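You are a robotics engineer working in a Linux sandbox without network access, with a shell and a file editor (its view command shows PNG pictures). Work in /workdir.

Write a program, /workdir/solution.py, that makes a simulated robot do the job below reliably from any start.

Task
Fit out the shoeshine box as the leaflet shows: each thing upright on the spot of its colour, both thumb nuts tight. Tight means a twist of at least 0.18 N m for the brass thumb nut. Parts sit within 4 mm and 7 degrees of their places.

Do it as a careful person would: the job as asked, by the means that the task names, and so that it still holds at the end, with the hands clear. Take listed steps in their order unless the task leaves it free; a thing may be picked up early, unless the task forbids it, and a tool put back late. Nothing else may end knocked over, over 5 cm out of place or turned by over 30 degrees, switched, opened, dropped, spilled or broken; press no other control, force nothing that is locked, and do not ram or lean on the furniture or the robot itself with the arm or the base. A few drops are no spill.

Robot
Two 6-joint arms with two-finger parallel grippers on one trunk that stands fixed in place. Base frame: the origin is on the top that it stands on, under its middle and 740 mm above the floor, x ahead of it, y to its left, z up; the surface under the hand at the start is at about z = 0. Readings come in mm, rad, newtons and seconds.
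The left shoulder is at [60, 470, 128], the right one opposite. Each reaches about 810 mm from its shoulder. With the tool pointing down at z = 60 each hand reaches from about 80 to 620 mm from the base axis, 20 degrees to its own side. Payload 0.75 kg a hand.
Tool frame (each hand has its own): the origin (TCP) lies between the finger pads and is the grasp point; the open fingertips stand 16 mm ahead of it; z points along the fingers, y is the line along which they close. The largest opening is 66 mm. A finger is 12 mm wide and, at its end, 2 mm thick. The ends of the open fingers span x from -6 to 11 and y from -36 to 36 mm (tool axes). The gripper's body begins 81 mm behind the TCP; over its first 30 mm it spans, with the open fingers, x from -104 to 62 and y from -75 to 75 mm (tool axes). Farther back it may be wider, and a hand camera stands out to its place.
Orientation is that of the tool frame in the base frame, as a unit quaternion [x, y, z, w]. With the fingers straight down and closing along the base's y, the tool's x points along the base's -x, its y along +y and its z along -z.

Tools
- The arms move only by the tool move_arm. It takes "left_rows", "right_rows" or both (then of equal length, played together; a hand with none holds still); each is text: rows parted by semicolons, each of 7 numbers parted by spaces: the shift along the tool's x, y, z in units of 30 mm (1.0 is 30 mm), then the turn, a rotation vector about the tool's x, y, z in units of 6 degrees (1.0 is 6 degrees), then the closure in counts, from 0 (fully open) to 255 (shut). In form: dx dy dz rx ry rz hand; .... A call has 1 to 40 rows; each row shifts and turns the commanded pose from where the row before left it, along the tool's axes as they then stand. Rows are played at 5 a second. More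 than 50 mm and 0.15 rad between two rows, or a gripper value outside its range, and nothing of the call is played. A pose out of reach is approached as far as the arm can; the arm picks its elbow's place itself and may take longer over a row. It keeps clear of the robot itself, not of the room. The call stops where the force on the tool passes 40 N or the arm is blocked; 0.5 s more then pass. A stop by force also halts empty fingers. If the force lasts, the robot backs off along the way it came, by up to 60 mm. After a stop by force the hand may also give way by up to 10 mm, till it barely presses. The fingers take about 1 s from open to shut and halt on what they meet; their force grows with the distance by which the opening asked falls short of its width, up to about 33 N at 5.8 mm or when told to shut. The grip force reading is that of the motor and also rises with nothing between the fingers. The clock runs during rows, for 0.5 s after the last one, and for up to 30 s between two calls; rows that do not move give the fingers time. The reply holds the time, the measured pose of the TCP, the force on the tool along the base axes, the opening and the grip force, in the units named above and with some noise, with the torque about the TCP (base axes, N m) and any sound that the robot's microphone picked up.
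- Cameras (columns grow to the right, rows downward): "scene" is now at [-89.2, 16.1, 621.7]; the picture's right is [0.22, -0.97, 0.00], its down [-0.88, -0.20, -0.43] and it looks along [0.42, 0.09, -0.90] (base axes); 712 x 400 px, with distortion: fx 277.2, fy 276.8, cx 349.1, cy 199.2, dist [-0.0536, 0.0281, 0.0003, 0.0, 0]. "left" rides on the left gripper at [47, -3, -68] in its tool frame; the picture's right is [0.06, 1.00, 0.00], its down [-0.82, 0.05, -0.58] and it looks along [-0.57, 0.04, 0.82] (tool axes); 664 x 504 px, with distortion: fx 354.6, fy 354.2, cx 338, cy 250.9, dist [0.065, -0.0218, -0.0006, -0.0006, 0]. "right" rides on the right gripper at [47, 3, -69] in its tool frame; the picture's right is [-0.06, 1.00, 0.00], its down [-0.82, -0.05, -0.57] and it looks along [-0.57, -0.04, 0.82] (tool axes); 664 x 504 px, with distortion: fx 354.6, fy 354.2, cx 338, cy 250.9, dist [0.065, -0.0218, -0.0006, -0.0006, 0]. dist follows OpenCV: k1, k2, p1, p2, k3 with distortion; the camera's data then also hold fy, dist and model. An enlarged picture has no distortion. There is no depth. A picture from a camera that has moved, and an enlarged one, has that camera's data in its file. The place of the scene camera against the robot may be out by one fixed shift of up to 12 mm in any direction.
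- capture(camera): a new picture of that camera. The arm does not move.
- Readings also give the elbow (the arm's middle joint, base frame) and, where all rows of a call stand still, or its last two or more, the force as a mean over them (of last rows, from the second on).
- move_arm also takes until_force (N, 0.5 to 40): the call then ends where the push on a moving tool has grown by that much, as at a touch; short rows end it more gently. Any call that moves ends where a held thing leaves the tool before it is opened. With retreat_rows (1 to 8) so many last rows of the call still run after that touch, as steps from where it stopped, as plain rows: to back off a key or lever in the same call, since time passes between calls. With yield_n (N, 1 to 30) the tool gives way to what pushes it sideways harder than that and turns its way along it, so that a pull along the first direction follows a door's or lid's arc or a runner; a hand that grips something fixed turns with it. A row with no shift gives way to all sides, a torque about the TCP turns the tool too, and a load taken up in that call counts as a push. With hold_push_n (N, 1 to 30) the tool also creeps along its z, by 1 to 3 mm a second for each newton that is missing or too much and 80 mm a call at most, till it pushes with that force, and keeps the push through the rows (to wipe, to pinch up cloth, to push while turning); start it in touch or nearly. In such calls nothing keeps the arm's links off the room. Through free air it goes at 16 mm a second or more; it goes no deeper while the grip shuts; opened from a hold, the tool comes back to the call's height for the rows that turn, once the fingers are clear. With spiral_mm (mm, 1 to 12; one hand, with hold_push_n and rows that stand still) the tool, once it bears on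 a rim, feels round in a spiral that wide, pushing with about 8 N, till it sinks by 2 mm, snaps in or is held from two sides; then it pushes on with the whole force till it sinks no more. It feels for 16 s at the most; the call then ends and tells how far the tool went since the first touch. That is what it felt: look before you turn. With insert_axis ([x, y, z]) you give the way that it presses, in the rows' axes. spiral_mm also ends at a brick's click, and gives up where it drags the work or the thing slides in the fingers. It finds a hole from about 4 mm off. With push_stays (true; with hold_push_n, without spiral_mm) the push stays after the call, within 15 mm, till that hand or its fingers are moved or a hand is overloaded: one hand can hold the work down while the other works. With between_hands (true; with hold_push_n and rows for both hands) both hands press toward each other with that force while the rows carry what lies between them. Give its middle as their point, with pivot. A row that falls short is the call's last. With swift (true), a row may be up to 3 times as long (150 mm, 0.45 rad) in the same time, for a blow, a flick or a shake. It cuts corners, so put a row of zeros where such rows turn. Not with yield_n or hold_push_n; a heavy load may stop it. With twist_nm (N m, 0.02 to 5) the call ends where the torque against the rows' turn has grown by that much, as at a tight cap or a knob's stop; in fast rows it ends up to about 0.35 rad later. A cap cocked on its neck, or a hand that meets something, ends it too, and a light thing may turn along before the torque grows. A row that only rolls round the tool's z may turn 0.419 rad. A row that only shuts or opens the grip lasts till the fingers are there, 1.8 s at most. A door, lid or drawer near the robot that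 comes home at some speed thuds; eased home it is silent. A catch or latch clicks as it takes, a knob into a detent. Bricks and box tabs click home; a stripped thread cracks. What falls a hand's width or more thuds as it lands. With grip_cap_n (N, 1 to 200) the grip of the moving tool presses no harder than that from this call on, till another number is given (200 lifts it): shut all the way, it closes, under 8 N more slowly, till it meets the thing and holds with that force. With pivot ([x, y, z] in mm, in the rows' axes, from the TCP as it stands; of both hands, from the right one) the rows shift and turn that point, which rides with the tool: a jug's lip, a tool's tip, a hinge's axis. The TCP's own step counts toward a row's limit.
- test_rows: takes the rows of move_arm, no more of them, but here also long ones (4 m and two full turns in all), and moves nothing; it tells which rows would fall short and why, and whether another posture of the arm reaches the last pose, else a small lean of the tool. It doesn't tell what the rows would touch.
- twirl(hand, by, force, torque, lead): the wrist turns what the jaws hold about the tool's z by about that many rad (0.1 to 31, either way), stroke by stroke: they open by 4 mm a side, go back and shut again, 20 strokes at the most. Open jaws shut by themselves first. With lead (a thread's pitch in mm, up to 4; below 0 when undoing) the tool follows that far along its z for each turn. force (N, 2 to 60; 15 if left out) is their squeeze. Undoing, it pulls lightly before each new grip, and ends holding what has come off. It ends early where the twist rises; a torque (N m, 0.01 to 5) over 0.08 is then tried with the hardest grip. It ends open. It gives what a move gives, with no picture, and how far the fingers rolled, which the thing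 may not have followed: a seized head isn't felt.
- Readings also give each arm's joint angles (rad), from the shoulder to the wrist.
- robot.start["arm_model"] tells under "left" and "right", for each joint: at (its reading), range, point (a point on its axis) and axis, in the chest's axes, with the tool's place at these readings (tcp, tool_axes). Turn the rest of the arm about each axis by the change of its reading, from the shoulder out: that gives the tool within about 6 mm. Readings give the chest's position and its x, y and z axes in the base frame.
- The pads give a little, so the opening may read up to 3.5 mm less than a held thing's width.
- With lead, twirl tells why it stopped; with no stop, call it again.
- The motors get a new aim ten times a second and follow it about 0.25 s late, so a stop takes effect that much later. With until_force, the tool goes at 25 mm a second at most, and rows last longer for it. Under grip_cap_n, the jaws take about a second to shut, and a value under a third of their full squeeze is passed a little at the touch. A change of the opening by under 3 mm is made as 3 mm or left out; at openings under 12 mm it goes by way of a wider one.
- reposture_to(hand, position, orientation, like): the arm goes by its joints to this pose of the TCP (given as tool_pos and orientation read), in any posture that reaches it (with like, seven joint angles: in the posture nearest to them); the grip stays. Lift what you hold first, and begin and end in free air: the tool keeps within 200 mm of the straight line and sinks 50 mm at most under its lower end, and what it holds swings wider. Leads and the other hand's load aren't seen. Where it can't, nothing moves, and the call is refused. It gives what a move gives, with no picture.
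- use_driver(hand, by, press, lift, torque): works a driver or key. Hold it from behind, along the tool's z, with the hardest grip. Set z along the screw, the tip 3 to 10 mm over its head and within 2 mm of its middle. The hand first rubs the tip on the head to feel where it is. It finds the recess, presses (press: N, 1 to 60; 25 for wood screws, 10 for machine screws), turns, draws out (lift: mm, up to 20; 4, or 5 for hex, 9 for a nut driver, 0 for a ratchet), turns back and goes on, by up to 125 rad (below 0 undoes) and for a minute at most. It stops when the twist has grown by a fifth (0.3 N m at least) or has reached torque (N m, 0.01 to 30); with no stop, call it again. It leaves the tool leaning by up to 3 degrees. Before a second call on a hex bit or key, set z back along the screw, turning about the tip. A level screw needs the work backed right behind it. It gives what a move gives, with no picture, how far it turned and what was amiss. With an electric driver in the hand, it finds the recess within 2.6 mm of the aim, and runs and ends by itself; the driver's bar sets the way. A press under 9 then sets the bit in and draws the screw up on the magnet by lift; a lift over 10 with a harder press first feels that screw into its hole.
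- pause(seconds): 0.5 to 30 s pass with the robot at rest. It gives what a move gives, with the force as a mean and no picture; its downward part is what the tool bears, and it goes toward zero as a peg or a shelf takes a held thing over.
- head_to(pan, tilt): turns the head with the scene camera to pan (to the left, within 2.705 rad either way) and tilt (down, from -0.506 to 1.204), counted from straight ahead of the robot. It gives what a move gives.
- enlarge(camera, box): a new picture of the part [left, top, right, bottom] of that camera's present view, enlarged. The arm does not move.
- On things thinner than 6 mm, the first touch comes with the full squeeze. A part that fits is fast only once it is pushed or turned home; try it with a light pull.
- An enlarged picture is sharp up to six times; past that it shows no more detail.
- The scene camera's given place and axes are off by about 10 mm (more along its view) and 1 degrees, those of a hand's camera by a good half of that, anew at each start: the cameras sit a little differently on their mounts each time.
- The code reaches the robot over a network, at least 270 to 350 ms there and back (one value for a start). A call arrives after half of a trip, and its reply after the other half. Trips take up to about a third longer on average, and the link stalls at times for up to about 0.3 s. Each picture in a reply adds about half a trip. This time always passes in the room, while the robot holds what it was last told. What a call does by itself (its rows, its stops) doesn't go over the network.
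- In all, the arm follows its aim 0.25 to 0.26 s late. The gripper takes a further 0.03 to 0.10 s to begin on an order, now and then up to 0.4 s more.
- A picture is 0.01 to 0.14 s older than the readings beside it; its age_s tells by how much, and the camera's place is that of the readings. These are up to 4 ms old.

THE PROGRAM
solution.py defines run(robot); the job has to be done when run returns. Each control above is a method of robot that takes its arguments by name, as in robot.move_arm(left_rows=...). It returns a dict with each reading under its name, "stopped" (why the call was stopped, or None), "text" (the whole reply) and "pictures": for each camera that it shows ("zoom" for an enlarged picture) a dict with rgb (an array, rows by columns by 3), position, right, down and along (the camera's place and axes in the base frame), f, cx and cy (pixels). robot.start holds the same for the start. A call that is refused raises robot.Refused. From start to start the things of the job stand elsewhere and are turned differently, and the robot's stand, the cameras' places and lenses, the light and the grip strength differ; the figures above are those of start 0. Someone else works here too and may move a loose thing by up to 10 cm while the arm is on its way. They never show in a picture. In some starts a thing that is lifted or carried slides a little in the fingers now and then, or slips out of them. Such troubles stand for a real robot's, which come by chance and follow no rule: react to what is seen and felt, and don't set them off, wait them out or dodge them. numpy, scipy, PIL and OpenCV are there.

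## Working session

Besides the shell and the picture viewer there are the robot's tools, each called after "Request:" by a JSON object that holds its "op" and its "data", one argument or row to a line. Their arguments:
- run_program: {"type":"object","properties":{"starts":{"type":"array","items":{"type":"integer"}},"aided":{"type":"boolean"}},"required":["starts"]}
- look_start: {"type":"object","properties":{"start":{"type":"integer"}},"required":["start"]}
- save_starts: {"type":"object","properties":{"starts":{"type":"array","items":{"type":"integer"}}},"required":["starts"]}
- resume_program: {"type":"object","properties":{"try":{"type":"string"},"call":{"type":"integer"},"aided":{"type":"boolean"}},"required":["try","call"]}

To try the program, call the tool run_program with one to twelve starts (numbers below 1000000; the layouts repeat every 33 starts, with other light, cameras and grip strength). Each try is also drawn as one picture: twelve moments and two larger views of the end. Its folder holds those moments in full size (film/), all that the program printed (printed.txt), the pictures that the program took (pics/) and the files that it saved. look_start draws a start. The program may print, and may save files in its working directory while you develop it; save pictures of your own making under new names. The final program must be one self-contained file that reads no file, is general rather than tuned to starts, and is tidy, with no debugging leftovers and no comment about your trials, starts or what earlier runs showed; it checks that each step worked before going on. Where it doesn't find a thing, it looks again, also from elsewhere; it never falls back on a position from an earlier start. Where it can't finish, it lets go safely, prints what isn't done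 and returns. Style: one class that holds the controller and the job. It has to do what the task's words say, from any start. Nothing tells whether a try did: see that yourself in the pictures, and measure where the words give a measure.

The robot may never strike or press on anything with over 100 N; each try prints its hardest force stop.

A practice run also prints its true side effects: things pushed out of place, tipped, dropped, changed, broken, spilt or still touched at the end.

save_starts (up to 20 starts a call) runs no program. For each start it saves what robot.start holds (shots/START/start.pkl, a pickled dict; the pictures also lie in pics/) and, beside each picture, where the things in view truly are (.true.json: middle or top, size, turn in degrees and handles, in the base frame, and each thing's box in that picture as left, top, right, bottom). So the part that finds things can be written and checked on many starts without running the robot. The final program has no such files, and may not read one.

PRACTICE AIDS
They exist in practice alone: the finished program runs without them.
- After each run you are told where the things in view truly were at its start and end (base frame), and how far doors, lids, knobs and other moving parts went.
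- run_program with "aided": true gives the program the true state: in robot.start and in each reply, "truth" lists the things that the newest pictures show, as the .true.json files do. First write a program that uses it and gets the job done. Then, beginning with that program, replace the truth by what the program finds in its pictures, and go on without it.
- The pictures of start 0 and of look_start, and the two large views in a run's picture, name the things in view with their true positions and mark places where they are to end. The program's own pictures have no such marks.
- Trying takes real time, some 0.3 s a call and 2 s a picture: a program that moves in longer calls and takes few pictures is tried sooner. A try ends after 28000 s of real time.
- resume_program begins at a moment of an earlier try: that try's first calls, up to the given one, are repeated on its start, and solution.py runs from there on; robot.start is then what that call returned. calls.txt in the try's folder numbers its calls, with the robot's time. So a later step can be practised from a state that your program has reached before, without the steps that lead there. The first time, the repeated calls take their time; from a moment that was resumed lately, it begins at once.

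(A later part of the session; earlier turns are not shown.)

View /workdir/tmp/g.png

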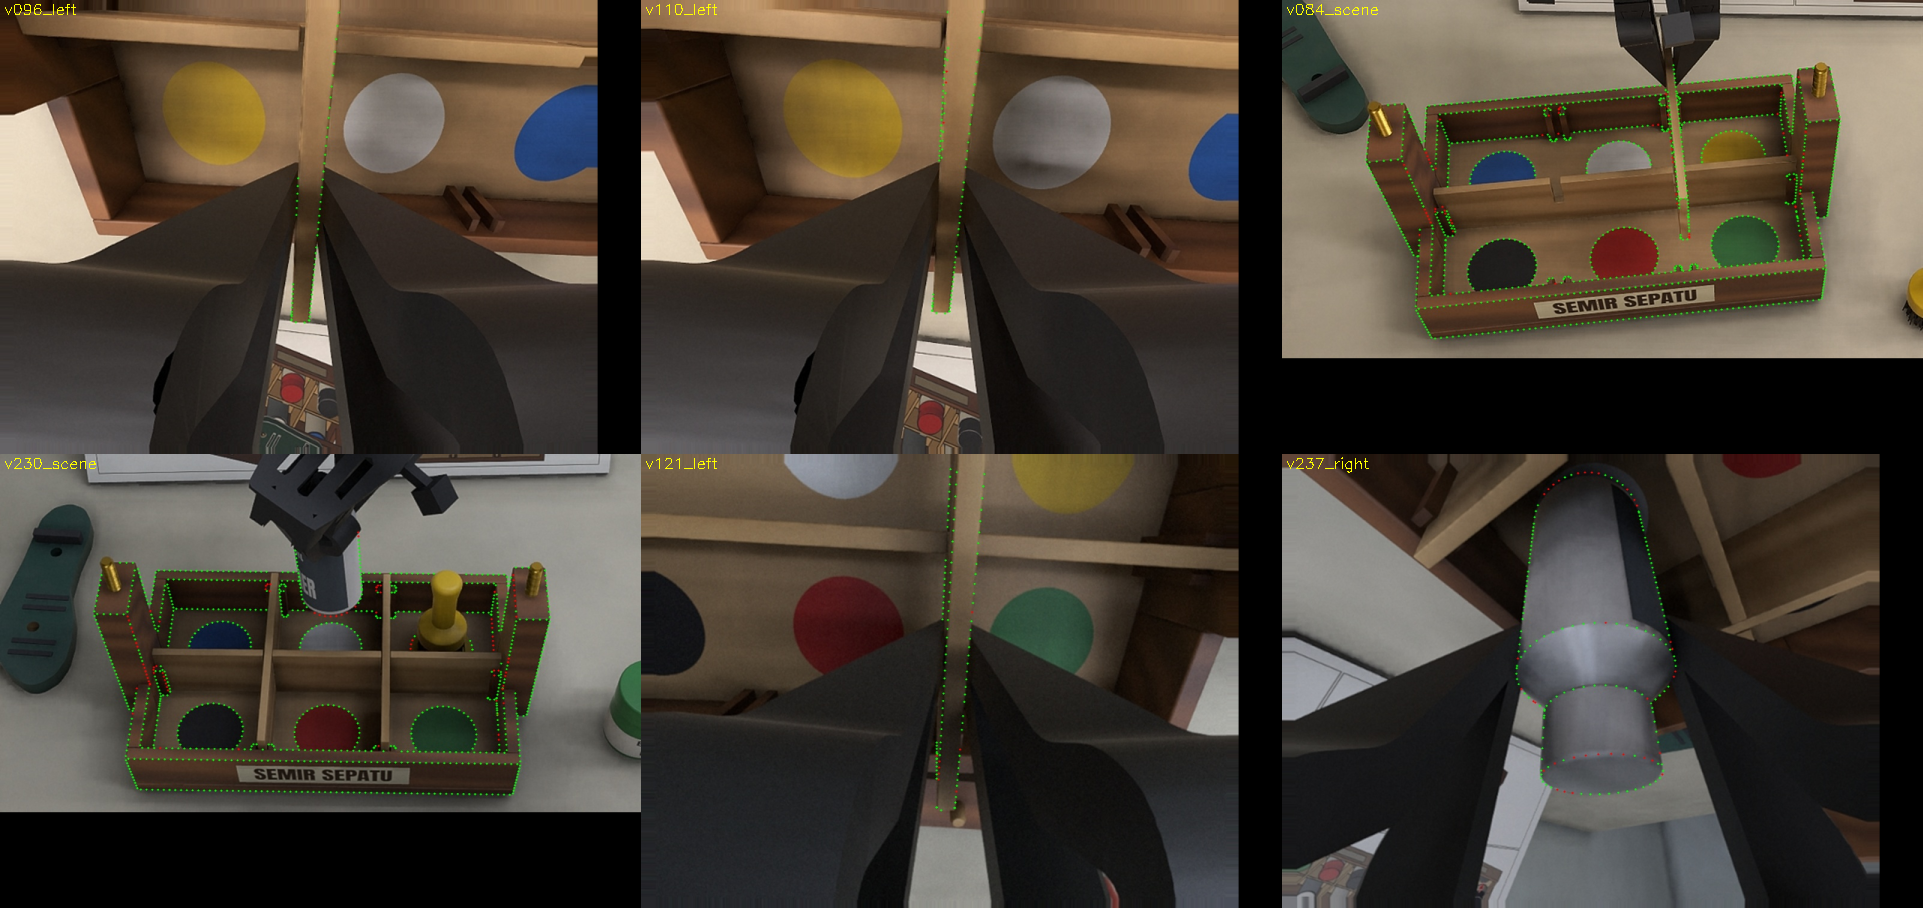

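```bash
cd /workdir; ls; ls src dev tmp runs | head -100; wc -l src/*.py; cat src/build.sh
```

```text
__pycache__
dev
pics
runs
shots
solution.py
src
start0
tmp
dev:
ba.py
cal21.pkl
cal21.py
carve.npz
carve.py
dims.py
dims2.py
e1.py
e2.py
e3.py
e4.py
explib.py
fit1.pkl
fit1.py
fit2.pkl
fit2.py
fit3.pkl
fit3.py
fit4.py
fitf.py
id1.py
kin.py
models.py
plan_all.py
replay.py
vis.py

runs:
002_start1
004_start10
005_start0
006_start21
007_start21
008_start21
008_start5
009_start21
009_start5
010_start21
011_start0
011_start21
012_start0
013_start0
014_start0
014_start21
015_start0
015_start21
016_start0
016_start21
017_start0
017_start21
018_start0
019_start0
019_start21

src:
build.sh
dbg.py
p1_geometry.py
p2_vision.py
p4_control.py
p5_plan.py
p6_job.py
t1.py
t2.py
t3.py

tmp:
a.png
b.png
bp.py
g.png
grid.py
h.py
id_009_start21.png
id_009_start5.png
lg.sh
m0.png
m1.png
m2.png
m3.png
mont.py
o0.jpg
o1.jpg
o2.jpg
o3.jpg
o4.jpg
o5.jpg
o6.jpg
o7.jpg
o8.jpg
o9.jpg
r1.py
r2.py
   93 src/dbg.py
  381 src/p1_geometry.py
  223 src/p2_vision.py
  293 src/p4_control.py
  183 src/p5_plan.py
  153 src/p6_job.py
   25 src/t1.py
   28 src/t2.py
    7 src/t3.py
 1386 total
#!/bin/bash
# build.sh [test.py]: with a test file, a debug build; without, the final program
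cd /workdir/src
if [ -n "$1" ]; then cat p[1-8]*.py dbg.py "$@" > ../solution.py; else cat p[1-9]*.py > ../solution.py; fi
python -m pyflakes ../solution.py 2>/dev/null | head; python -m py_compile ../solution.py
```

```bash
cd /workdir; cat src/p1_geometry.py
```

```text
"""Fits out the shoeshine box as its leaflet shows.

Every thing has a small solid model whose edges are fitted to the pictures. One Kalman filter
joins these fits into the places of the things and the errors of the arms and cameras. Grasps
and paths are planned over a height map of the table. Lengths are in mm, angles in rad, and a
pose is a 4 x 4 matrix.
"""
import math
from functools import lru_cache
from itertools import product
from types import SimpleNamespace

import cv2
import numpy as np
from scipy.spatial import ConvexHull
from scipy.spatial.transform import Rotation


# ---------------------------------------------------------------------------- poses

def shift(x=0.0, y=0.0, z=0.0):
    pose = np.eye(4)
    pose[:3, 3] = x, y, z
    return pose


def turn(x=0.0, y=0.0, z=0.0):
    pose = np.eye(4)
    pose[:3, :3] = cv2.Rodrigues(np.array([x, y, z], float))[0]
    return pose


def twist(six):
    """The pose with this shift and rotation vector."""
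    pose = turn(*six[3:])
    pose[:3, 3] = six[:3]
    return pose


def untwist(pose):
    return np.r_[pose[:3, 3], Rotation.from_matrix(pose[:3, :3]).as_rotvec()]


def inverse(pose):
    back = np.eye(4)
    back[:3, :3] = pose[:3, :3].T
    back[:3, 3] = -pose[:3, :3].T @ pose[:3, 3]
    return back


def apply(pose, points):
    return np.asarray(points) @ pose[:3, :3].T + pose[:3, 3]


def slerp(start, end, share):
    return start @ twist(share * untwist(inverse(start) @ end))


def yaw_of(pose):
    return math.atan2(pose[1, 0], pose[0, 0])


def tilt_of(pose):
    return math.acos(np.clip(pose[2, 2], -1, 1))


def level(pose, z):
    """The upright pose at the same place and heading, at height z."""
    return shift(pose[0, 3], pose[1, 3], z) @ turn(z=yaw_of(pose))


# ---------------------------------------------------------------------------- solids

COLOURS = dict(
    table=(150, 147, 137), dark=(95, 58, 40), floor=(150, 118, 80), light=(150, 112, 65),
    brass=(160, 120, 25), blue=(35, 80, 170), white=(195, 197, 210), yellow=(180, 145, 25),
    black=(35, 35, 40), red=(165, 40, 40), green=(45, 115, 55), sole=(38, 68, 62),
    shade=(75, 56, 32), hole=(25, 18, 14), robot=(28, 28, 30), rib=(40, 40, 42), paper=(190, 190, 195))


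def solid(corners, colour, lines=(), rings=(), cone=None):
    """A convex body, with the lines, rings and round side that a camera may see as edges."""
    corners = np.array(corners, float)
    planes = np.unique(ConvexHull(corners).equations.round(6), axis=0)
    faces = planes[:, :3].copy()
    if cone:
        faces[:, 0], faces[:, 1] = np.hypot(faces[:, 0], faces[:, 1]), 0
    middle = (corners.min(0) + corners.max(0)) / 2
    return SimpleNamespace(
        corners=corners, planes=planes, faces=faces, colour=COLOURS[colour], middle=middle,
        radius=np.linalg.norm(corners - middle, axis=1).max(),
        lines=[(corners[i], corners[j]) for i, j in lines], rings=rings, cone=cone)


def block(xs, ys, zs, colour):
    lines = [(i, i | bit) for i in range(8) for bit in (1, 2, 4) if not i & bit]
    return solid(list(product(xs, ys, zs)), colour, lines)


def cone(low, high, colour, x=0.0, y=0.0, rings=(0, 1), side=True):
    """An upright cone between two circles, each given as (radius, height)."""
    around = np.arange(32) * np.pi / 16
    circles = [(x, y, *low), (x, y, *high)]
    corners = [(x + 1.002 * r * np.cos(a), y + 1.002 * r * np.sin(a), z)
               for r, z in (low, high) for a in around]
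    body = solid(corners, colour, rings=[circles[i] for i in rings], cone=circles)
    body.cone = circles if side else None
    return body


def disc(radius, z, colour, x=0.0, y=0.0):
    return cone((radius, z), (radius, z + 0.05), colour, x, y, rings=(1,), side=False)


def wedge(corners, colour, lines=()):
    """A wedge that rises from its first corner to its third, cut into steps for the height map."""
    body = solid(corners, colour, lines)
    (low, y, foot), (high, _, top) = corners[0], corners[2]
    back = body.corners[:, 0].min()
    body.steps = [np.array(list(product((low + (high - low) * k / 20, back), (-y, y),
                                        [foot + (top - foot) * (k + 1) / 20]))) for k in range(20)]
    return body


def skin(solids, spacing, facing):
    """Points over those faces of the solids that do not look away from a direction."""
    points = []
    for body in solids:
        hull = ConvexHull(body.corners)
        for a, b, c in body.corners[hull.simplices[hull.equations[:, :3] @ facing > -0.3]]:
            n = int(max(np.linalg.norm([b - a, c - a, c - b], axis=1)) / spacing * 1.5) + 1
            i, j = np.nonzero(np.add.outer(np.arange(n + 1), np.arange(n + 1)) <= n)
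            points.append(a + np.outer(i / n, b - a) + np.outer(j / n, c - a))
    points = np.vstack(points)
    thinned = points[np.unique(np.round(points / spacing), axis=0, return_index=True)[1]]
    return np.vstack([thinned] + [body.corners for body in solids if len(body.corners) < 20])


# ---------------------------------------------------------------------------- the things

FLOOR, RIM, POST_TOP, STUD_TOP, STUD_X, SLOT_X = 12.0, 46.0, 122.0, 147.0, 126.0, 39.0
BAR_TOP = POST_TOP + 12
FINGERTIP = shift(3.6, 0, 15.8)
LEANS = (-0.45, -0.22, 0, 0.17, 0.34, 0.51, 0.68)
SPOTS = dict(blue=(-79, 35), white=(0, 35), yellow=(79, 35),
             black=(-79, -35), red=(0, -35), green=(79, -35))
SOLE = [(-84, 0), (-80.2, 11.3), (-67.4, 19.3), (-51.7, 21), (-26.3, 18.4), (0, 18.3),
        (25.7, 27.6), (43.9, 30.3), (61.3, 30.2), (74.8, 25.6), (82.5, 17), (84.8, 8.5),
        (74.4, -8.6), (62.3, -19.4), (42.9, -29.2), (26.2, -30.3), (-24.5, -23.1), (-66, -19.7),
        (-79.8, -12.1)]


def box_solids():
    solids = [block((-116, 116), (-68, 68), (4, FLOOR), "floor")]
    for s in (-1, 1):
        solids += [block((-124, 124), (68 * s, 76 * s), (4, RIM), "dark"),
                   block((116 * s, 124 * s), (-68, 68), (4, RIM), "dark"),
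                   block((116 * s, 135.8 * s), (-19.8, 19.8), (FLOOR, POST_TOP), "dark"),
                   cone((4, POST_TOP), (4, STUD_TOP), "brass", STUD_X * s, rings=(), side=False)]
        for t in (-1, 1):
            solids.append(block((110 * s, 116 * s), (2.9 * t, 6.9 * t), (FLOOR, 42), "dark"))
            solids += [block((x + 2.9 * t, x + 6.9 * t), (62 * s, 68 * s), (FLOOR, 42), "dark")
                       for x in (-SLOT_X, SLOT_X)]
    return solids + [disc(22, FLOOR, colour, *spot) for colour, spot in SPOTS.items()]


def holder_solids():
    return [block((-50, 50), (-45, 45), (0, 12), "dark")] + [
        block((-45, 45), (y + 4.2 * s, y + 8.2 * s), (12, 26), "dark")
        for y in (-35, 0, 35) for s in (-1, 1)]


def divider_solids(upper, lower):
    """A divider from its upper and lower stretches; the walls of an upper notch lie in shade."""
    walls = [x for xs in upper for x in xs][1:-1]
    return ([block(xs, (-2.5, 2.5), (22, 44), "light") for xs in upper]
            + [block(xs, (-2.5, 2.5), (0, 22), "light") for xs in lower]
            + [solid(block((x - 0.02, x + 0.02), (-2.48, 2.48), (22, 43.98), "shade").corners,
                     "shade") for x in walls])


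def bottle_solids(colour):
    return [cone((20, 0), (20, 69.5), colour), cone((20, 69.5), (10, 79), colour, rings=()),
            cone((12.7, 80), (12.7, 94.8), colour)]


def jar_solids(colour):
    return [cone((23, 0), (23, 32), colour, rings=(0,)),
            cone((23, 32), (20.5, 40), colour, rings=(), side=False),
            cone((22.3, 40), (22.3, 55.6), colour)]


def brush_solids():
    return [cone((16, 0), (15, 17), "black", rings=(), side=False),
            cone((17, 17), (17, 27.3), "yellow"),
            cone((17, 27.3), (8, 33), "yellow", rings=(), side=False),
            cone((8, 33), (8, 60), "yellow", rings=()),
            cone((8, 60), (10.2, 75), "yellow", rings=(1,))]


def nut_solids():
    return [cone((9, 0), (9, 5.4), "brass", rings=(), side=False),
            cone((14.6, 5.4), (14.6, 16), "brass"), disc(4.15, 16, "hole")]


def bar_solids():
    solids = [block((-140, 140), (-15.9, 15.9), (0, 12), "dark")]
    for s in (-1, 1):
        solids += [disc(4.65, 12, "hole", STUD_X * s),
                   cone((4, 12), (3.4, 23), "light", 35 * s, rings=(), side=False)]
    return solids


def footrest_solids():
    solids = []
    for part in ([16, 17, 18, 0, 1, 2, 3, 4], [4, 5, 15, 16], list(range(5, 16))):
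        n = len(part)
        lines = [(i + k, (i + 1) % n + k) for i in range(n) for k in (0, n)
                 if (part[(i + 1) % n] - part[i]) % len(SOLE) == 1]
        solids.append(solid([(*SOLE[i], z) for z in (0, 12) for i in part], "sole", lines))
    return (solids + [disc(4.3, 12, "hole", x) for x in (-35, 35)]
            + [block((-49.9, -43.1), (-17.8, 17.8), (12, 21.6), "rib")]
            + [block((x - 2, x + 2), (-12.1, 20), (12, 13), "rib") for x in (8, 18, 48, 58)])


def leaflet_solids():
    corners = [(x, y, z) for y in (-210, 210) for x, z in ((0, 0), (-193, 0), (-153, 265))]
    return [wedge(corners, "paper", [(0, 3), (2, 5), (0, 2), (3, 5)])]


def kind(solids, symmetry=1, width=0.0, tip=0.0, offsets=(0,), seats=(), gates=()):
    """What is known of a sort of thing.

    symmetry: how many turns about its upright leave it the same (24 stands for round);
    width, tip, offsets: its width in the grip, the fingertips' height and their places along it;
    seats: its places in the box; gates: heights over the seat where it may catch on the way in.
    """
    return SimpleNamespace(
        solids=solids, width=width, tip=tip, offsets=offsets, seats=seats, gates=gates,
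        grasps=[shift(offset, 0, tip + 5 * abs(math.sin(lean))) @ turn(z=flip) @ turn(y=np.pi - lean)
                @ inverse(FINGERTIP) for offset, lean, flip
                in product(offsets, LEANS, (0,) if symmetry > 1 else (0, np.pi))],
        turns=[turn(z=2 * np.pi * k / symmetry) for k in range(symmetry)], round=symmetry > 2,
        top=max(body.corners[:, 2].max() for body in solids),
        skin=skin(solids, 5, (0, 0, -1)) if seats else None)


def cell_kind(solids, colour, width, tip):
    return kind(solids, 24, width, tip, seats=[shift(*SPOTS[colour], FLOOR)], gates=(44,))


SHORT_DIVIDER = kind(divider_solids([(-67, 67)], [(-67, -3), (3, 67)]), 2, 5, 23,
                     (-42, -33, -24, 24, 33, 42), gates=(44, 34, 28, 22),
                     seats=[shift(x, 0, FLOOR) @ turn(z=np.pi / 2) for x in (-SLOT_X, SLOT_X)])
NUT = kind(nut_solids(), 24, 29.5, 5, seats=[shift(x, 0, BAR_TOP) for x in (-STUD_X, STUD_X)],
           gates=(13,))
KINDS = {
    "box": kind(box_solids()),
    "leaflet": kind(leaflet_solids()),
    "holder": kind(holder_solids(), 2),
    "long divider": kind(
        divider_solids([(-115, -42.2), (-35.8, 35.8), (42.2, 115)], [(-115, 115)]), 2, 5, 23,
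        (-60, -15, 0, 15, 60), [shift(z=FLOOR)], (30,)),
    "short divider 1": SHORT_DIVIDER,
    "short divider 2": SHORT_DIVIDER,
    "brush": cell_kind(brush_solids(), "yellow", 18, 52),
    "white bottle": cell_kind(bottle_solids("white"), "white", 40, 54),
    "blue bottle": cell_kind(bottle_solids("blue"), "blue", 40, 54),
    "green jar": cell_kind(jar_solids("green"), "green", 44.6, 41),
    "red jar": cell_kind(jar_solids("red"), "red", 44.6, 41),
    "black jar": cell_kind(jar_solids("black"), "black", 44.6, 41),
    "bar": kind(bar_solids(), 2, 32, 3, (-60, -15, 0, 15, 60), [shift(z=POST_TOP)], (25,)),
    "nut 1": NUT,
    "nut 2": NUT,
    "footrest": kind(footrest_solids(), 1, 43, 4, (-14,), [shift(z=BAR_TOP)], (11,)),
}
STEPS = [name for name in KINDS if KINDS[name].seats]


# ---------------------------------------------------------------------------- the robot

HANDS = ("left", "right")
UPPER_ARM, FOREARM, WRIST = 305.9, 300.0, 199.7
LOWEST = np.array([-2.9, -1.5, 0.28, -1.6, 0.2, -2.95])
HIGHEST = np.array([2.9, 1.38, 2.8, 1.6, 2.14, 2.95])
LEVERS = np.array([600, 600, 450, 250, 250, 250])
CLOSURES = ((0, 5.6, 9.9, 22.1, 34.9, 49.9, 66), (255, 235, 215, 170, 120, 60, 0))
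HAND_BODY = [block((-38, 30), (-76, 76), (-110, -81), "robot"),
             block((38, 62), (-14, 14), (-100, -71), "robot"),
             block((-114, -38), (-24, 24), (-140, -92), "robot"),
             block((-40, 32), (-32, 32), (-225, -110), "robot")]
LINK = [block((-33, 33), (-33, 33), (-20, 310), "robot")]
ARM_BASE = [cone((108, 0), (108, 16), "robot"), cone((74, 16), (74, 78), "robot"),
            cone((52, 78), (52, 165), "robot"), block((-210, -60), (-55, 55), (0, 70), "robot")]
POLE = [cone((56, 0), (56, 20), "robot"), cone((40, 20), (40, 130), "robot"),
        wedge([(x, y, z) for y in (-32, 32) for x, z in ((25, 130), (-40, 130), (-210, 560))],
              "robot")]


def links(shoulder, joints):
    """The frames of upper arm, forearm and tool; the z of each runs along its link."""
    waist, lift, elbow, roll, pitch, spin = joints
    upper = shift(*shoulder) @ turn(z=waist) @ turn(y=lift)
    fore = upper @ shift(z=UPPER_ARM) @ turn(y=elbow)
    tool = fore @ shift(z=FOREARM) @ turn(z=roll) @ turn(y=pitch) @ turn(z=spin) @ shift(z=WRIST)
    return upper, fore, tool


def joints_for(shoulder, tool):
    """The joints, elbow up, that give this pose; beyond reach, those of the stretched arm."""
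    x, y, z = tool[:3, 3] - WRIST * tool[:3, 2] - shoulder
    out = math.hypot(x, y)
    bend = (out * out + z * z - UPPER_ARM ** 2 - FOREARM ** 2) / (2 * UPPER_ARM * FOREARM)
    elbow = math.acos(max(-1.0, min(1.0, bend)))
    waist = math.atan2(y, x)
    lift = math.atan2(out, z) - math.atan2(FOREARM * math.sin(elbow),
                                           UPPER_ARM + FOREARM * math.cos(elbow))
    rest = (turn(z=waist) @ turn(y=lift + elbow)).T @ tool
    return np.array([waist, lift, elbow, math.atan2(rest[1, 2], rest[0, 2]),
                     math.acos(max(-1.0, min(1.0, rest[2, 2]))),
                     math.atan2(rest[2, 1], -rest[2, 0])])


def joint_errors(errors, joints):
    """How far the joints stand from their readings: offsets, and give under the arm's weight."""
    upper, fore = math.sin(joints[1]), math.sin(joints[1] + joints[2])
    hand = math.sin(joints[1] + joints[2] + joints[4])
    return errors[:6] + (0, errors[6] * upper + errors[7] * fore, errors[8] * fore, 0,
                         errors[9] * hand, 0)


@lru_cache(maxsize=64)
def finger_solids(opening):
    sections = [((-1.35, 8.6), (-0.1, 1.5), 15.8), ((-19, 18.3), (4.9, 23.5), -33),
                ((-27, 26), (7.2, 27), -55), ((-27, 28), (9.7, 27), -81)]
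    return [solid([(x, s * (opening / 2 + y), z) for xs, ys, z in sections
                   for x, y in product(xs, ys)], "robot", [(0, 2), (2, 3), (0, 4), (3, 7)])
            for s in (-1, 1)]


@lru_cache(maxsize=64)
def hand_skin(opening):
    return np.vstack([skin(finger_solids(opening), 3.5, (0, 0, 1)), skin(HAND_BODY, 7, (0, 0, 1))])


# ---------------------------------------------------------------------------- height map

MAP_CORNER, MAP_CELL, MAP_SHAPE = np.array([-260, -860]), 2.0, (860, 540)
MARGINS = (2, 4, 8, 14, 26, 40)
WALL_X = 735


def height_maps(bodies):
    """How high things stand over each cell of the table, grown by each of the margins."""
    heights = np.full(MAP_SHAPE, -50, np.float32)
    parts = [apply(pose, corners) for pose, solids in bodies for body in solids
             for corners in getattr(body, "steps", [body.corners])]
    for corners in sorted(parts, key=lambda corners: corners[:, 2].max()):
        cells = np.round((corners[:, :2] - MAP_CORNER) / MAP_CELL).astype(np.int32)
        cv2.fillConvexPoly(heights, cv2.convexHull(cells), float(corners[:, 2].max()))
    heights[:, int((WALL_X - MAP_CORNER[0]) / MAP_CELL):] = 1000
    sizes = [2 * int(margin / MAP_CELL) + 1 for margin in MARGINS]
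    return [cv2.dilate(heights, cv2.getStructuringElement(cv2.MORPH_ELLIPSE, (size, size)))
            + margin * (0.7 + margin / 100) for size, margin in zip(sizes, MARGINS)]


def clearance(maps, points, floor):
    """The widest margin that all points keep; 0 if they touch a thing or are under floor."""
    if points[:, 2].min() < floor:
        return 0
    cells = ((points[:, :2] - MAP_CORNER) / MAP_CELL + 0.5).astype(int)
    index = np.ravel_multi_index((cells[:, 1], cells[:, 0]), MAP_SHAPE, mode="clip")
    heights = points[:, 2]
    for margin, grown in zip(MARGINS[::-1], maps[::-1]):
        near = heights < grown.take(index)
        if not near.any():
            return margin
        index, heights = index[near], heights[near]
    return 0
```

```bash
cd /workdir; cat src/p2_vision.py
```

```text
# ---------------------------------------------------------------------------- fitting edges

def camera_pose(picture):
    pose = shift(*picture["position"])
    left, _, right = np.linalg.svd(np.c_[picture["right"], picture["down"], picture["along"]])
    pose[:3, :3] = left @ right
    return pose


def make_view(camera, picture):
    """A picture without distortion, with its camera's data."""
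    rgb = np.asarray(picture["rgb"])
    focal = np.array([picture["f"], picture.get("fy", picture["f"])])
    centre = np.array([picture["cx"], picture["cy"]])
    valid = np.ones(rgb.shape[:2], np.uint8)
    if "dist" in picture:
        lens = np.array([[focal[0], 0, centre[0]], [0, focal[1], centre[1]], [0, 0, 1]])
        grid = cv2.initUndistortRectifyMap(lens, np.asarray(picture["dist"], float), None, lens,
                                           rgb.shape[1::-1], cv2.CV_32FC1)
        rgb = cv2.remap(rgb, *grid, cv2.INTER_CUBIC, borderMode=cv2.BORDER_REPLICATE)
        valid = cv2.remap(valid, *grid, cv2.INTER_NEAREST)
    return SimpleNamespace(
        camera=camera, pose=camera_pose(picture), focal=focal, centre=centre, rgb=rgb, slopes={},
        image=cv2.GaussianBlur(rgb.astype(np.float32) / 20, (0, 0), 0.7),
        valid=cv2.erode(valid, np.ones((9, 9)), borderValue=0))


def project(view, points):
    return points[..., :2] / np.maximum(points[..., 2:], 1.0) * view.focal + view.centre


def sample(image, pixels):
    """The image at a two-dimensional array of pixel places; 0 outside."""
    return cv2.remap(image, np.clip(pixels, -9, 9999).astype(np.float32), None, cv2.INTER_LINEAR)


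def cast(view, bodies, pixels):
    """Depth, colour, slant and plane of the nearest solid's face behind each pixel."""
    rays = np.c_[(pixels - view.centre) / view.focal, np.ones(len(pixels))]
    units = rays / np.linalg.norm(rays, axis=1, keepdims=True)
    depth, face, plane = np.full(len(rays), 1e6), np.zeros((len(rays), 3)), np.ones((len(rays), 4))
    colour = np.tile(np.array(COLOURS["table"], float), (len(rays), 1))
    for pose, solids in bodies:
        eye = inverse(pose)[:3, 3]
        for body in solids:
            middle = apply(pose, body.middle)
            index = np.nonzero(middle @ middle - (units @ middle) ** 2 < body.radius ** 2 + 0.1)[0]
            if not len(index):
                continue
            slope = rays[index] @ (pose[:3, :3] @ body.planes[:, :3].T) + 1e-12
            meet = -(body.planes[:, :3] @ eye + body.planes[:, 3]) / slope
            entry = np.where(slope < 0, meet, -1e9)
            near = entry.max(1)
            hit = (near < np.where(slope > 0, meet, 1e9).min(1)) & (near > 1) & (near < depth[index])
            index, met = index[hit], entry[hit].argmax(1)
            depth[index], colour[index] = near[hit], body.colour
            face[index] = body.faces[met] @ pose[:3, :3].T
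            plane[index] = body.planes[met] @ inverse(pose)
    return depth, colour, face, plane


def edge_points(solids, eye, spacing):
    """Points along the solids' edges as seen from eye, and the edges' directions there."""
    points, tangents = [], []
    for body in solids:
        lines = list(body.lines)
        if body.cone:
            (x, y, r0, z0), (_, _, r1, z1) = body.cone
            radius = r0 + (r1 - r0) * (eye[2] - z0) / (z1 - z0)
            spread = math.acos(np.clip(radius / (math.hypot(eye[0] - x, eye[1] - y) + 1e-6), -1, 1))
            for a in math.atan2(eye[1] - y, eye[0] - x) + np.array([-spread, spread]):
                out = np.array([math.cos(a), math.sin(a), 0])
                lines.append(((x, y, z0) + r0 * out, (x, y, z1) + r1 * out))
        for start, end in lines:
            length = np.linalg.norm(end - start)
            n = max(2, int(length / spacing))
            points.append(start + np.outer((np.arange(n) + 0.5) / n, end - start))
            tangents.append(np.tile((end - start) / length, (n, 1)))
        for x, y, radius, z in body.rings:
            a = np.linspace(0, 2 * np.pi, max(16, int(2 * np.pi * radius / spacing)), False)
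            points.append(np.c_[x + radius * np.cos(a), y + radius * np.sin(a), 0 * a + z])
            tangents.append(np.c_[-np.sin(a), np.cos(a), 0 * a])
    return np.vstack(points), np.vstack(tangents)


def visible_edges(view, pose, solids, others):
    """The edge points that the camera should see, with their normals and changes of colour."""
    eye = inverse(pose)[:3, 3]
    points, tangents = edge_points(solids, eye, min(6 * np.linalg.norm(eye) / view.focal[0], 6))
    seen = apply(pose, points)
    pixels = project(view, seen)
    along = project(view, seen + 0.1 * tangents @ pose[:3, :3].T) - pixels
    length = np.linalg.norm(along, axis=1)
    size = np.maximum(seen[:, 2], 1) / view.focal[0]
    keep = (seen[:, 2] > 15) & (length * size > 0.025) & (sample(view.valid, pixels[None])[0] > 0)
    points, pixels, size, seen = points[keep], pixels[keep], size[keep], seen[keep]
    normals = along[keep, ::-1] * (-1, 1) / length[keep, None]
    close = np.maximum(0.45, 0.12 / size)
    across = np.array([-close - 1.4, -close, close, close + 1.4])[..., None] * normals
    depth, colour, face, plane = [part.reshape(4, len(points), *part.shape[1:]) for part in cast(
        view, [(pose, solids)] + others, (pixels + across).reshape(-1, 2))]
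    flush = np.abs((plane[..., :3] * seen).sum(2) + plane[..., 3]) < 0.05
    depth = np.where(flush, 0, depth - seen[:, 2])

    def same(i, j):
        return ((np.abs(colour[i] - colour[j]).sum(1) < 1)
                & (np.linalg.norm(face[i] - face[j], axis=1) < 0.5)
                & (np.abs(depth[i] - depth[j]) < 3 + 15 * size))

    keep = ((np.minimum(depth[1], depth[2]) > -5 - 3 * size)
            & (np.maximum(depth[1], depth[2]) > -1 - 2 * size)
            & ~same(1, 2) & same(0, 1) & same(2, 3))
    before, after = colour[0, keep], colour[3, keep]
    changes = np.array([1.25 * after + 20 - 0.8 * before, 0.8 * after - 1.25 * before - 20])
    return SimpleNamespace(points=points[keep], normals=normals[keep], size=size[keep],
                           changes=changes / np.linalg.norm(changes, axis=2, keepdims=True),
                           weight=np.where(np.linalg.norm(after - before, axis=1) > 30, 1, 0.35))


def edge_strength(slope, changes):
    """0 to 1: how well a colour slope across an edge agrees with it, whichever side is lit."""
    steep = np.linalg.norm(slope, axis=-1) + 1e-6
    agree = np.maximum((slope * changes[0]).sum(-1), (slope * changes[1]).sum(-1)) / steep
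    return np.clip(0.1 + agree, 0, 1) * steep ** 2 / (steep ** 2 + 0.05)


def match_edges(view, pixels, edges, spread):
    """For each edge point, how far along its normal the picture has an edge, and how good."""
    reach = int(2 * spread + 1)
    line = pixels[:, None] + np.arange(-reach - 2, reach + 3)[:, None] * edges.normals[:, None]
    along = edges.normals[:, None, ::-1] * (-1, 1)
    profile = sum(sample(view.image, line + step * along) for step in (-1.5, 0, 1.5)) / 3
    slope = (profile[:, 2:] - profile[:, :-2]) / 2
    steep = np.linalg.norm(slope, axis=2)
    before, here, after = steep[:, :-2], steep[:, 1:-1], steep[:, 2:]
    bend = np.minimum(before - 2 * here + after, -1e-6)
    offset = np.arange(-reach, reach + 1) + np.clip((before - after) / (2 * bend), -0.5, 0.5)
    good = edge_strength(slope[:, 1:-1], edges.changes[:, :, None]) * (here >= before) * (here > after)
    best = (good * np.exp(-0.5 * (offset / spread) ** 2)).argmax(1)
    rows = np.arange(len(best))
    return offset[rows, best], good[rows, best]


def edge_jacobian(view, pose, edges):
    """How each edge point moves along its normal, in pixels, when the thing shifts and turns."""
    seen = apply(pose, edges.points)
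    flat = edges.normals * view.focal / seen[:, 2:]
    push = np.c_[flat, -(flat * seen[:, :2]).sum(1) / seen[:, 2]] @ pose[:3, :3]
    return np.c_[push, np.cross(edges.points, push)]


def blurred_slopes(view, blur):
    if blur not in view.slopes:
        soft = cv2.GaussianBlur(view.image, (0, 0), blur) * (blur / 2)
        view.slopes[blur] = [cv2.Sobel(soft, cv2.CV_32F, *axis, ksize=1) / 2
                             for axis in ((1, 0), (0, 1))]
    return view.slopes[blur]


def importance(jacobian, edges, known):
    """Each edge point's part in a score: more for the few that alone tell of some motion."""
    spread = np.linalg.inv((jacobian.T * edges.weight) @ jacobian + 4 * known)
    leverage = edges.weight * ((jacobian @ spread) * jacobian).sum(1)
    return (leverage / leverage.sum() + edges.weight / edges.weight.sum()) / 2


def search(view, pose, edges, prior):
    """The move within the prior that best lays the edges on the picture, from coarse to fine."""
    jacobian = edge_jacobian(view, pose, edges)
    spread = math.sqrt(((jacobian @ prior) * jacobian).sum(1).mean())
    if spread < 1.5:
        return np.zeros(6)
    random = np.random.default_rng(0)
    known, stiff = np.linalg.inv(prior), jacobian.T @ jacobian / len(jacobian)
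    some = np.searchsorted(importance(jacobian, edges, known).cumsum(), (np.arange(150) + 0.5) / 150)
    some, weight = np.unique(some, return_counts=True)
    normals, weight = edges.normals[some], weight / 150
    moves = random.multivariate_normal(np.zeros(6), 2 * prior, 1500)
    for blur in [b for b in (12, 8, 5, 3.5, 2.5) if b < 0.6 * spread] + [2, 1.5]:
        turned = edges.points[some] @ Rotation.from_rotvec(moves[:, 3:]).as_matrix().swapaxes(1, 2)
        pixels = project(view, apply(pose, turned + moves[:, None, :3]))
        slope = sum(sample(image, pixels) * normals[:, [axis]]
                    for axis, image in enumerate(blurred_slopes(view, blur)))
        score = (edge_strength(slope / 2, edges.changes[:, some]) @ weight
                 - 0.003 * ((moves @ known) * moves).sum(1))
        best = moves[np.argsort(-score)[:30]]
        jitter = np.linalg.inv(known + 3 * stiff / blur ** 2)
        moves = np.vstack([best, best.repeat(20, 0)
                           + random.multivariate_normal(np.zeros(6), jitter, 600, "ignore")])
    return moves[0]


def track(view, pose, solids, prior, others):
    """Fits a thing near pose. others(move) gives the bodies around it, in the camera's frame.

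    Gives its move, the covariance of that and the share of its edges that were found;
    or None if too little of it is in view.
    """
    move, known = np.zeros(6), np.linalg.inv(prior)
    for stage, spread in enumerate((0, 2.5, 2, 1.5, 1.2, 1)):
        if stage in (0, 1, 4):
            edges = visible_edges(view, pose @ twist(move), solids, others(move))
            if edges.weight.sum() < 10:
                return None
        if not spread:
            move = search(view, pose, edges, prior)
            continue
        now = pose @ twist(move)
        miss, good = match_edges(view, project(view, apply(now, edges.points)), edges, spread)
        jacobian, step = edge_jacobian(view, now, edges), np.zeros(6)
        noise = np.hypot(0.4, 0.12 / edges.size)
        trust = np.clip(1.5 * good - 0.25, 0, 1) * edges.weight / noise ** 2 / max(1, len(good) / 60)
        for _ in range(4):
            weight = trust / (1 + ((miss - jacobian @ step) / (1.4 * spread * noise)) ** 2)
            information = (jacobian.T * weight) @ jacobian + known
            step = np.linalg.solve(information, (jacobian.T * weight) @ miss - known @ move)
        move = move + step
    edges.found = (good > 0.2) & (np.abs(miss - jacobian @ step) < 2.5 * noise)
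    return SimpleNamespace(move=move, covariance=np.linalg.inv(information), edges=edges,
                           share=edges.found @ importance(jacobian, edges, known),
                           surprise=math.sqrt(move @ known @ move))
```

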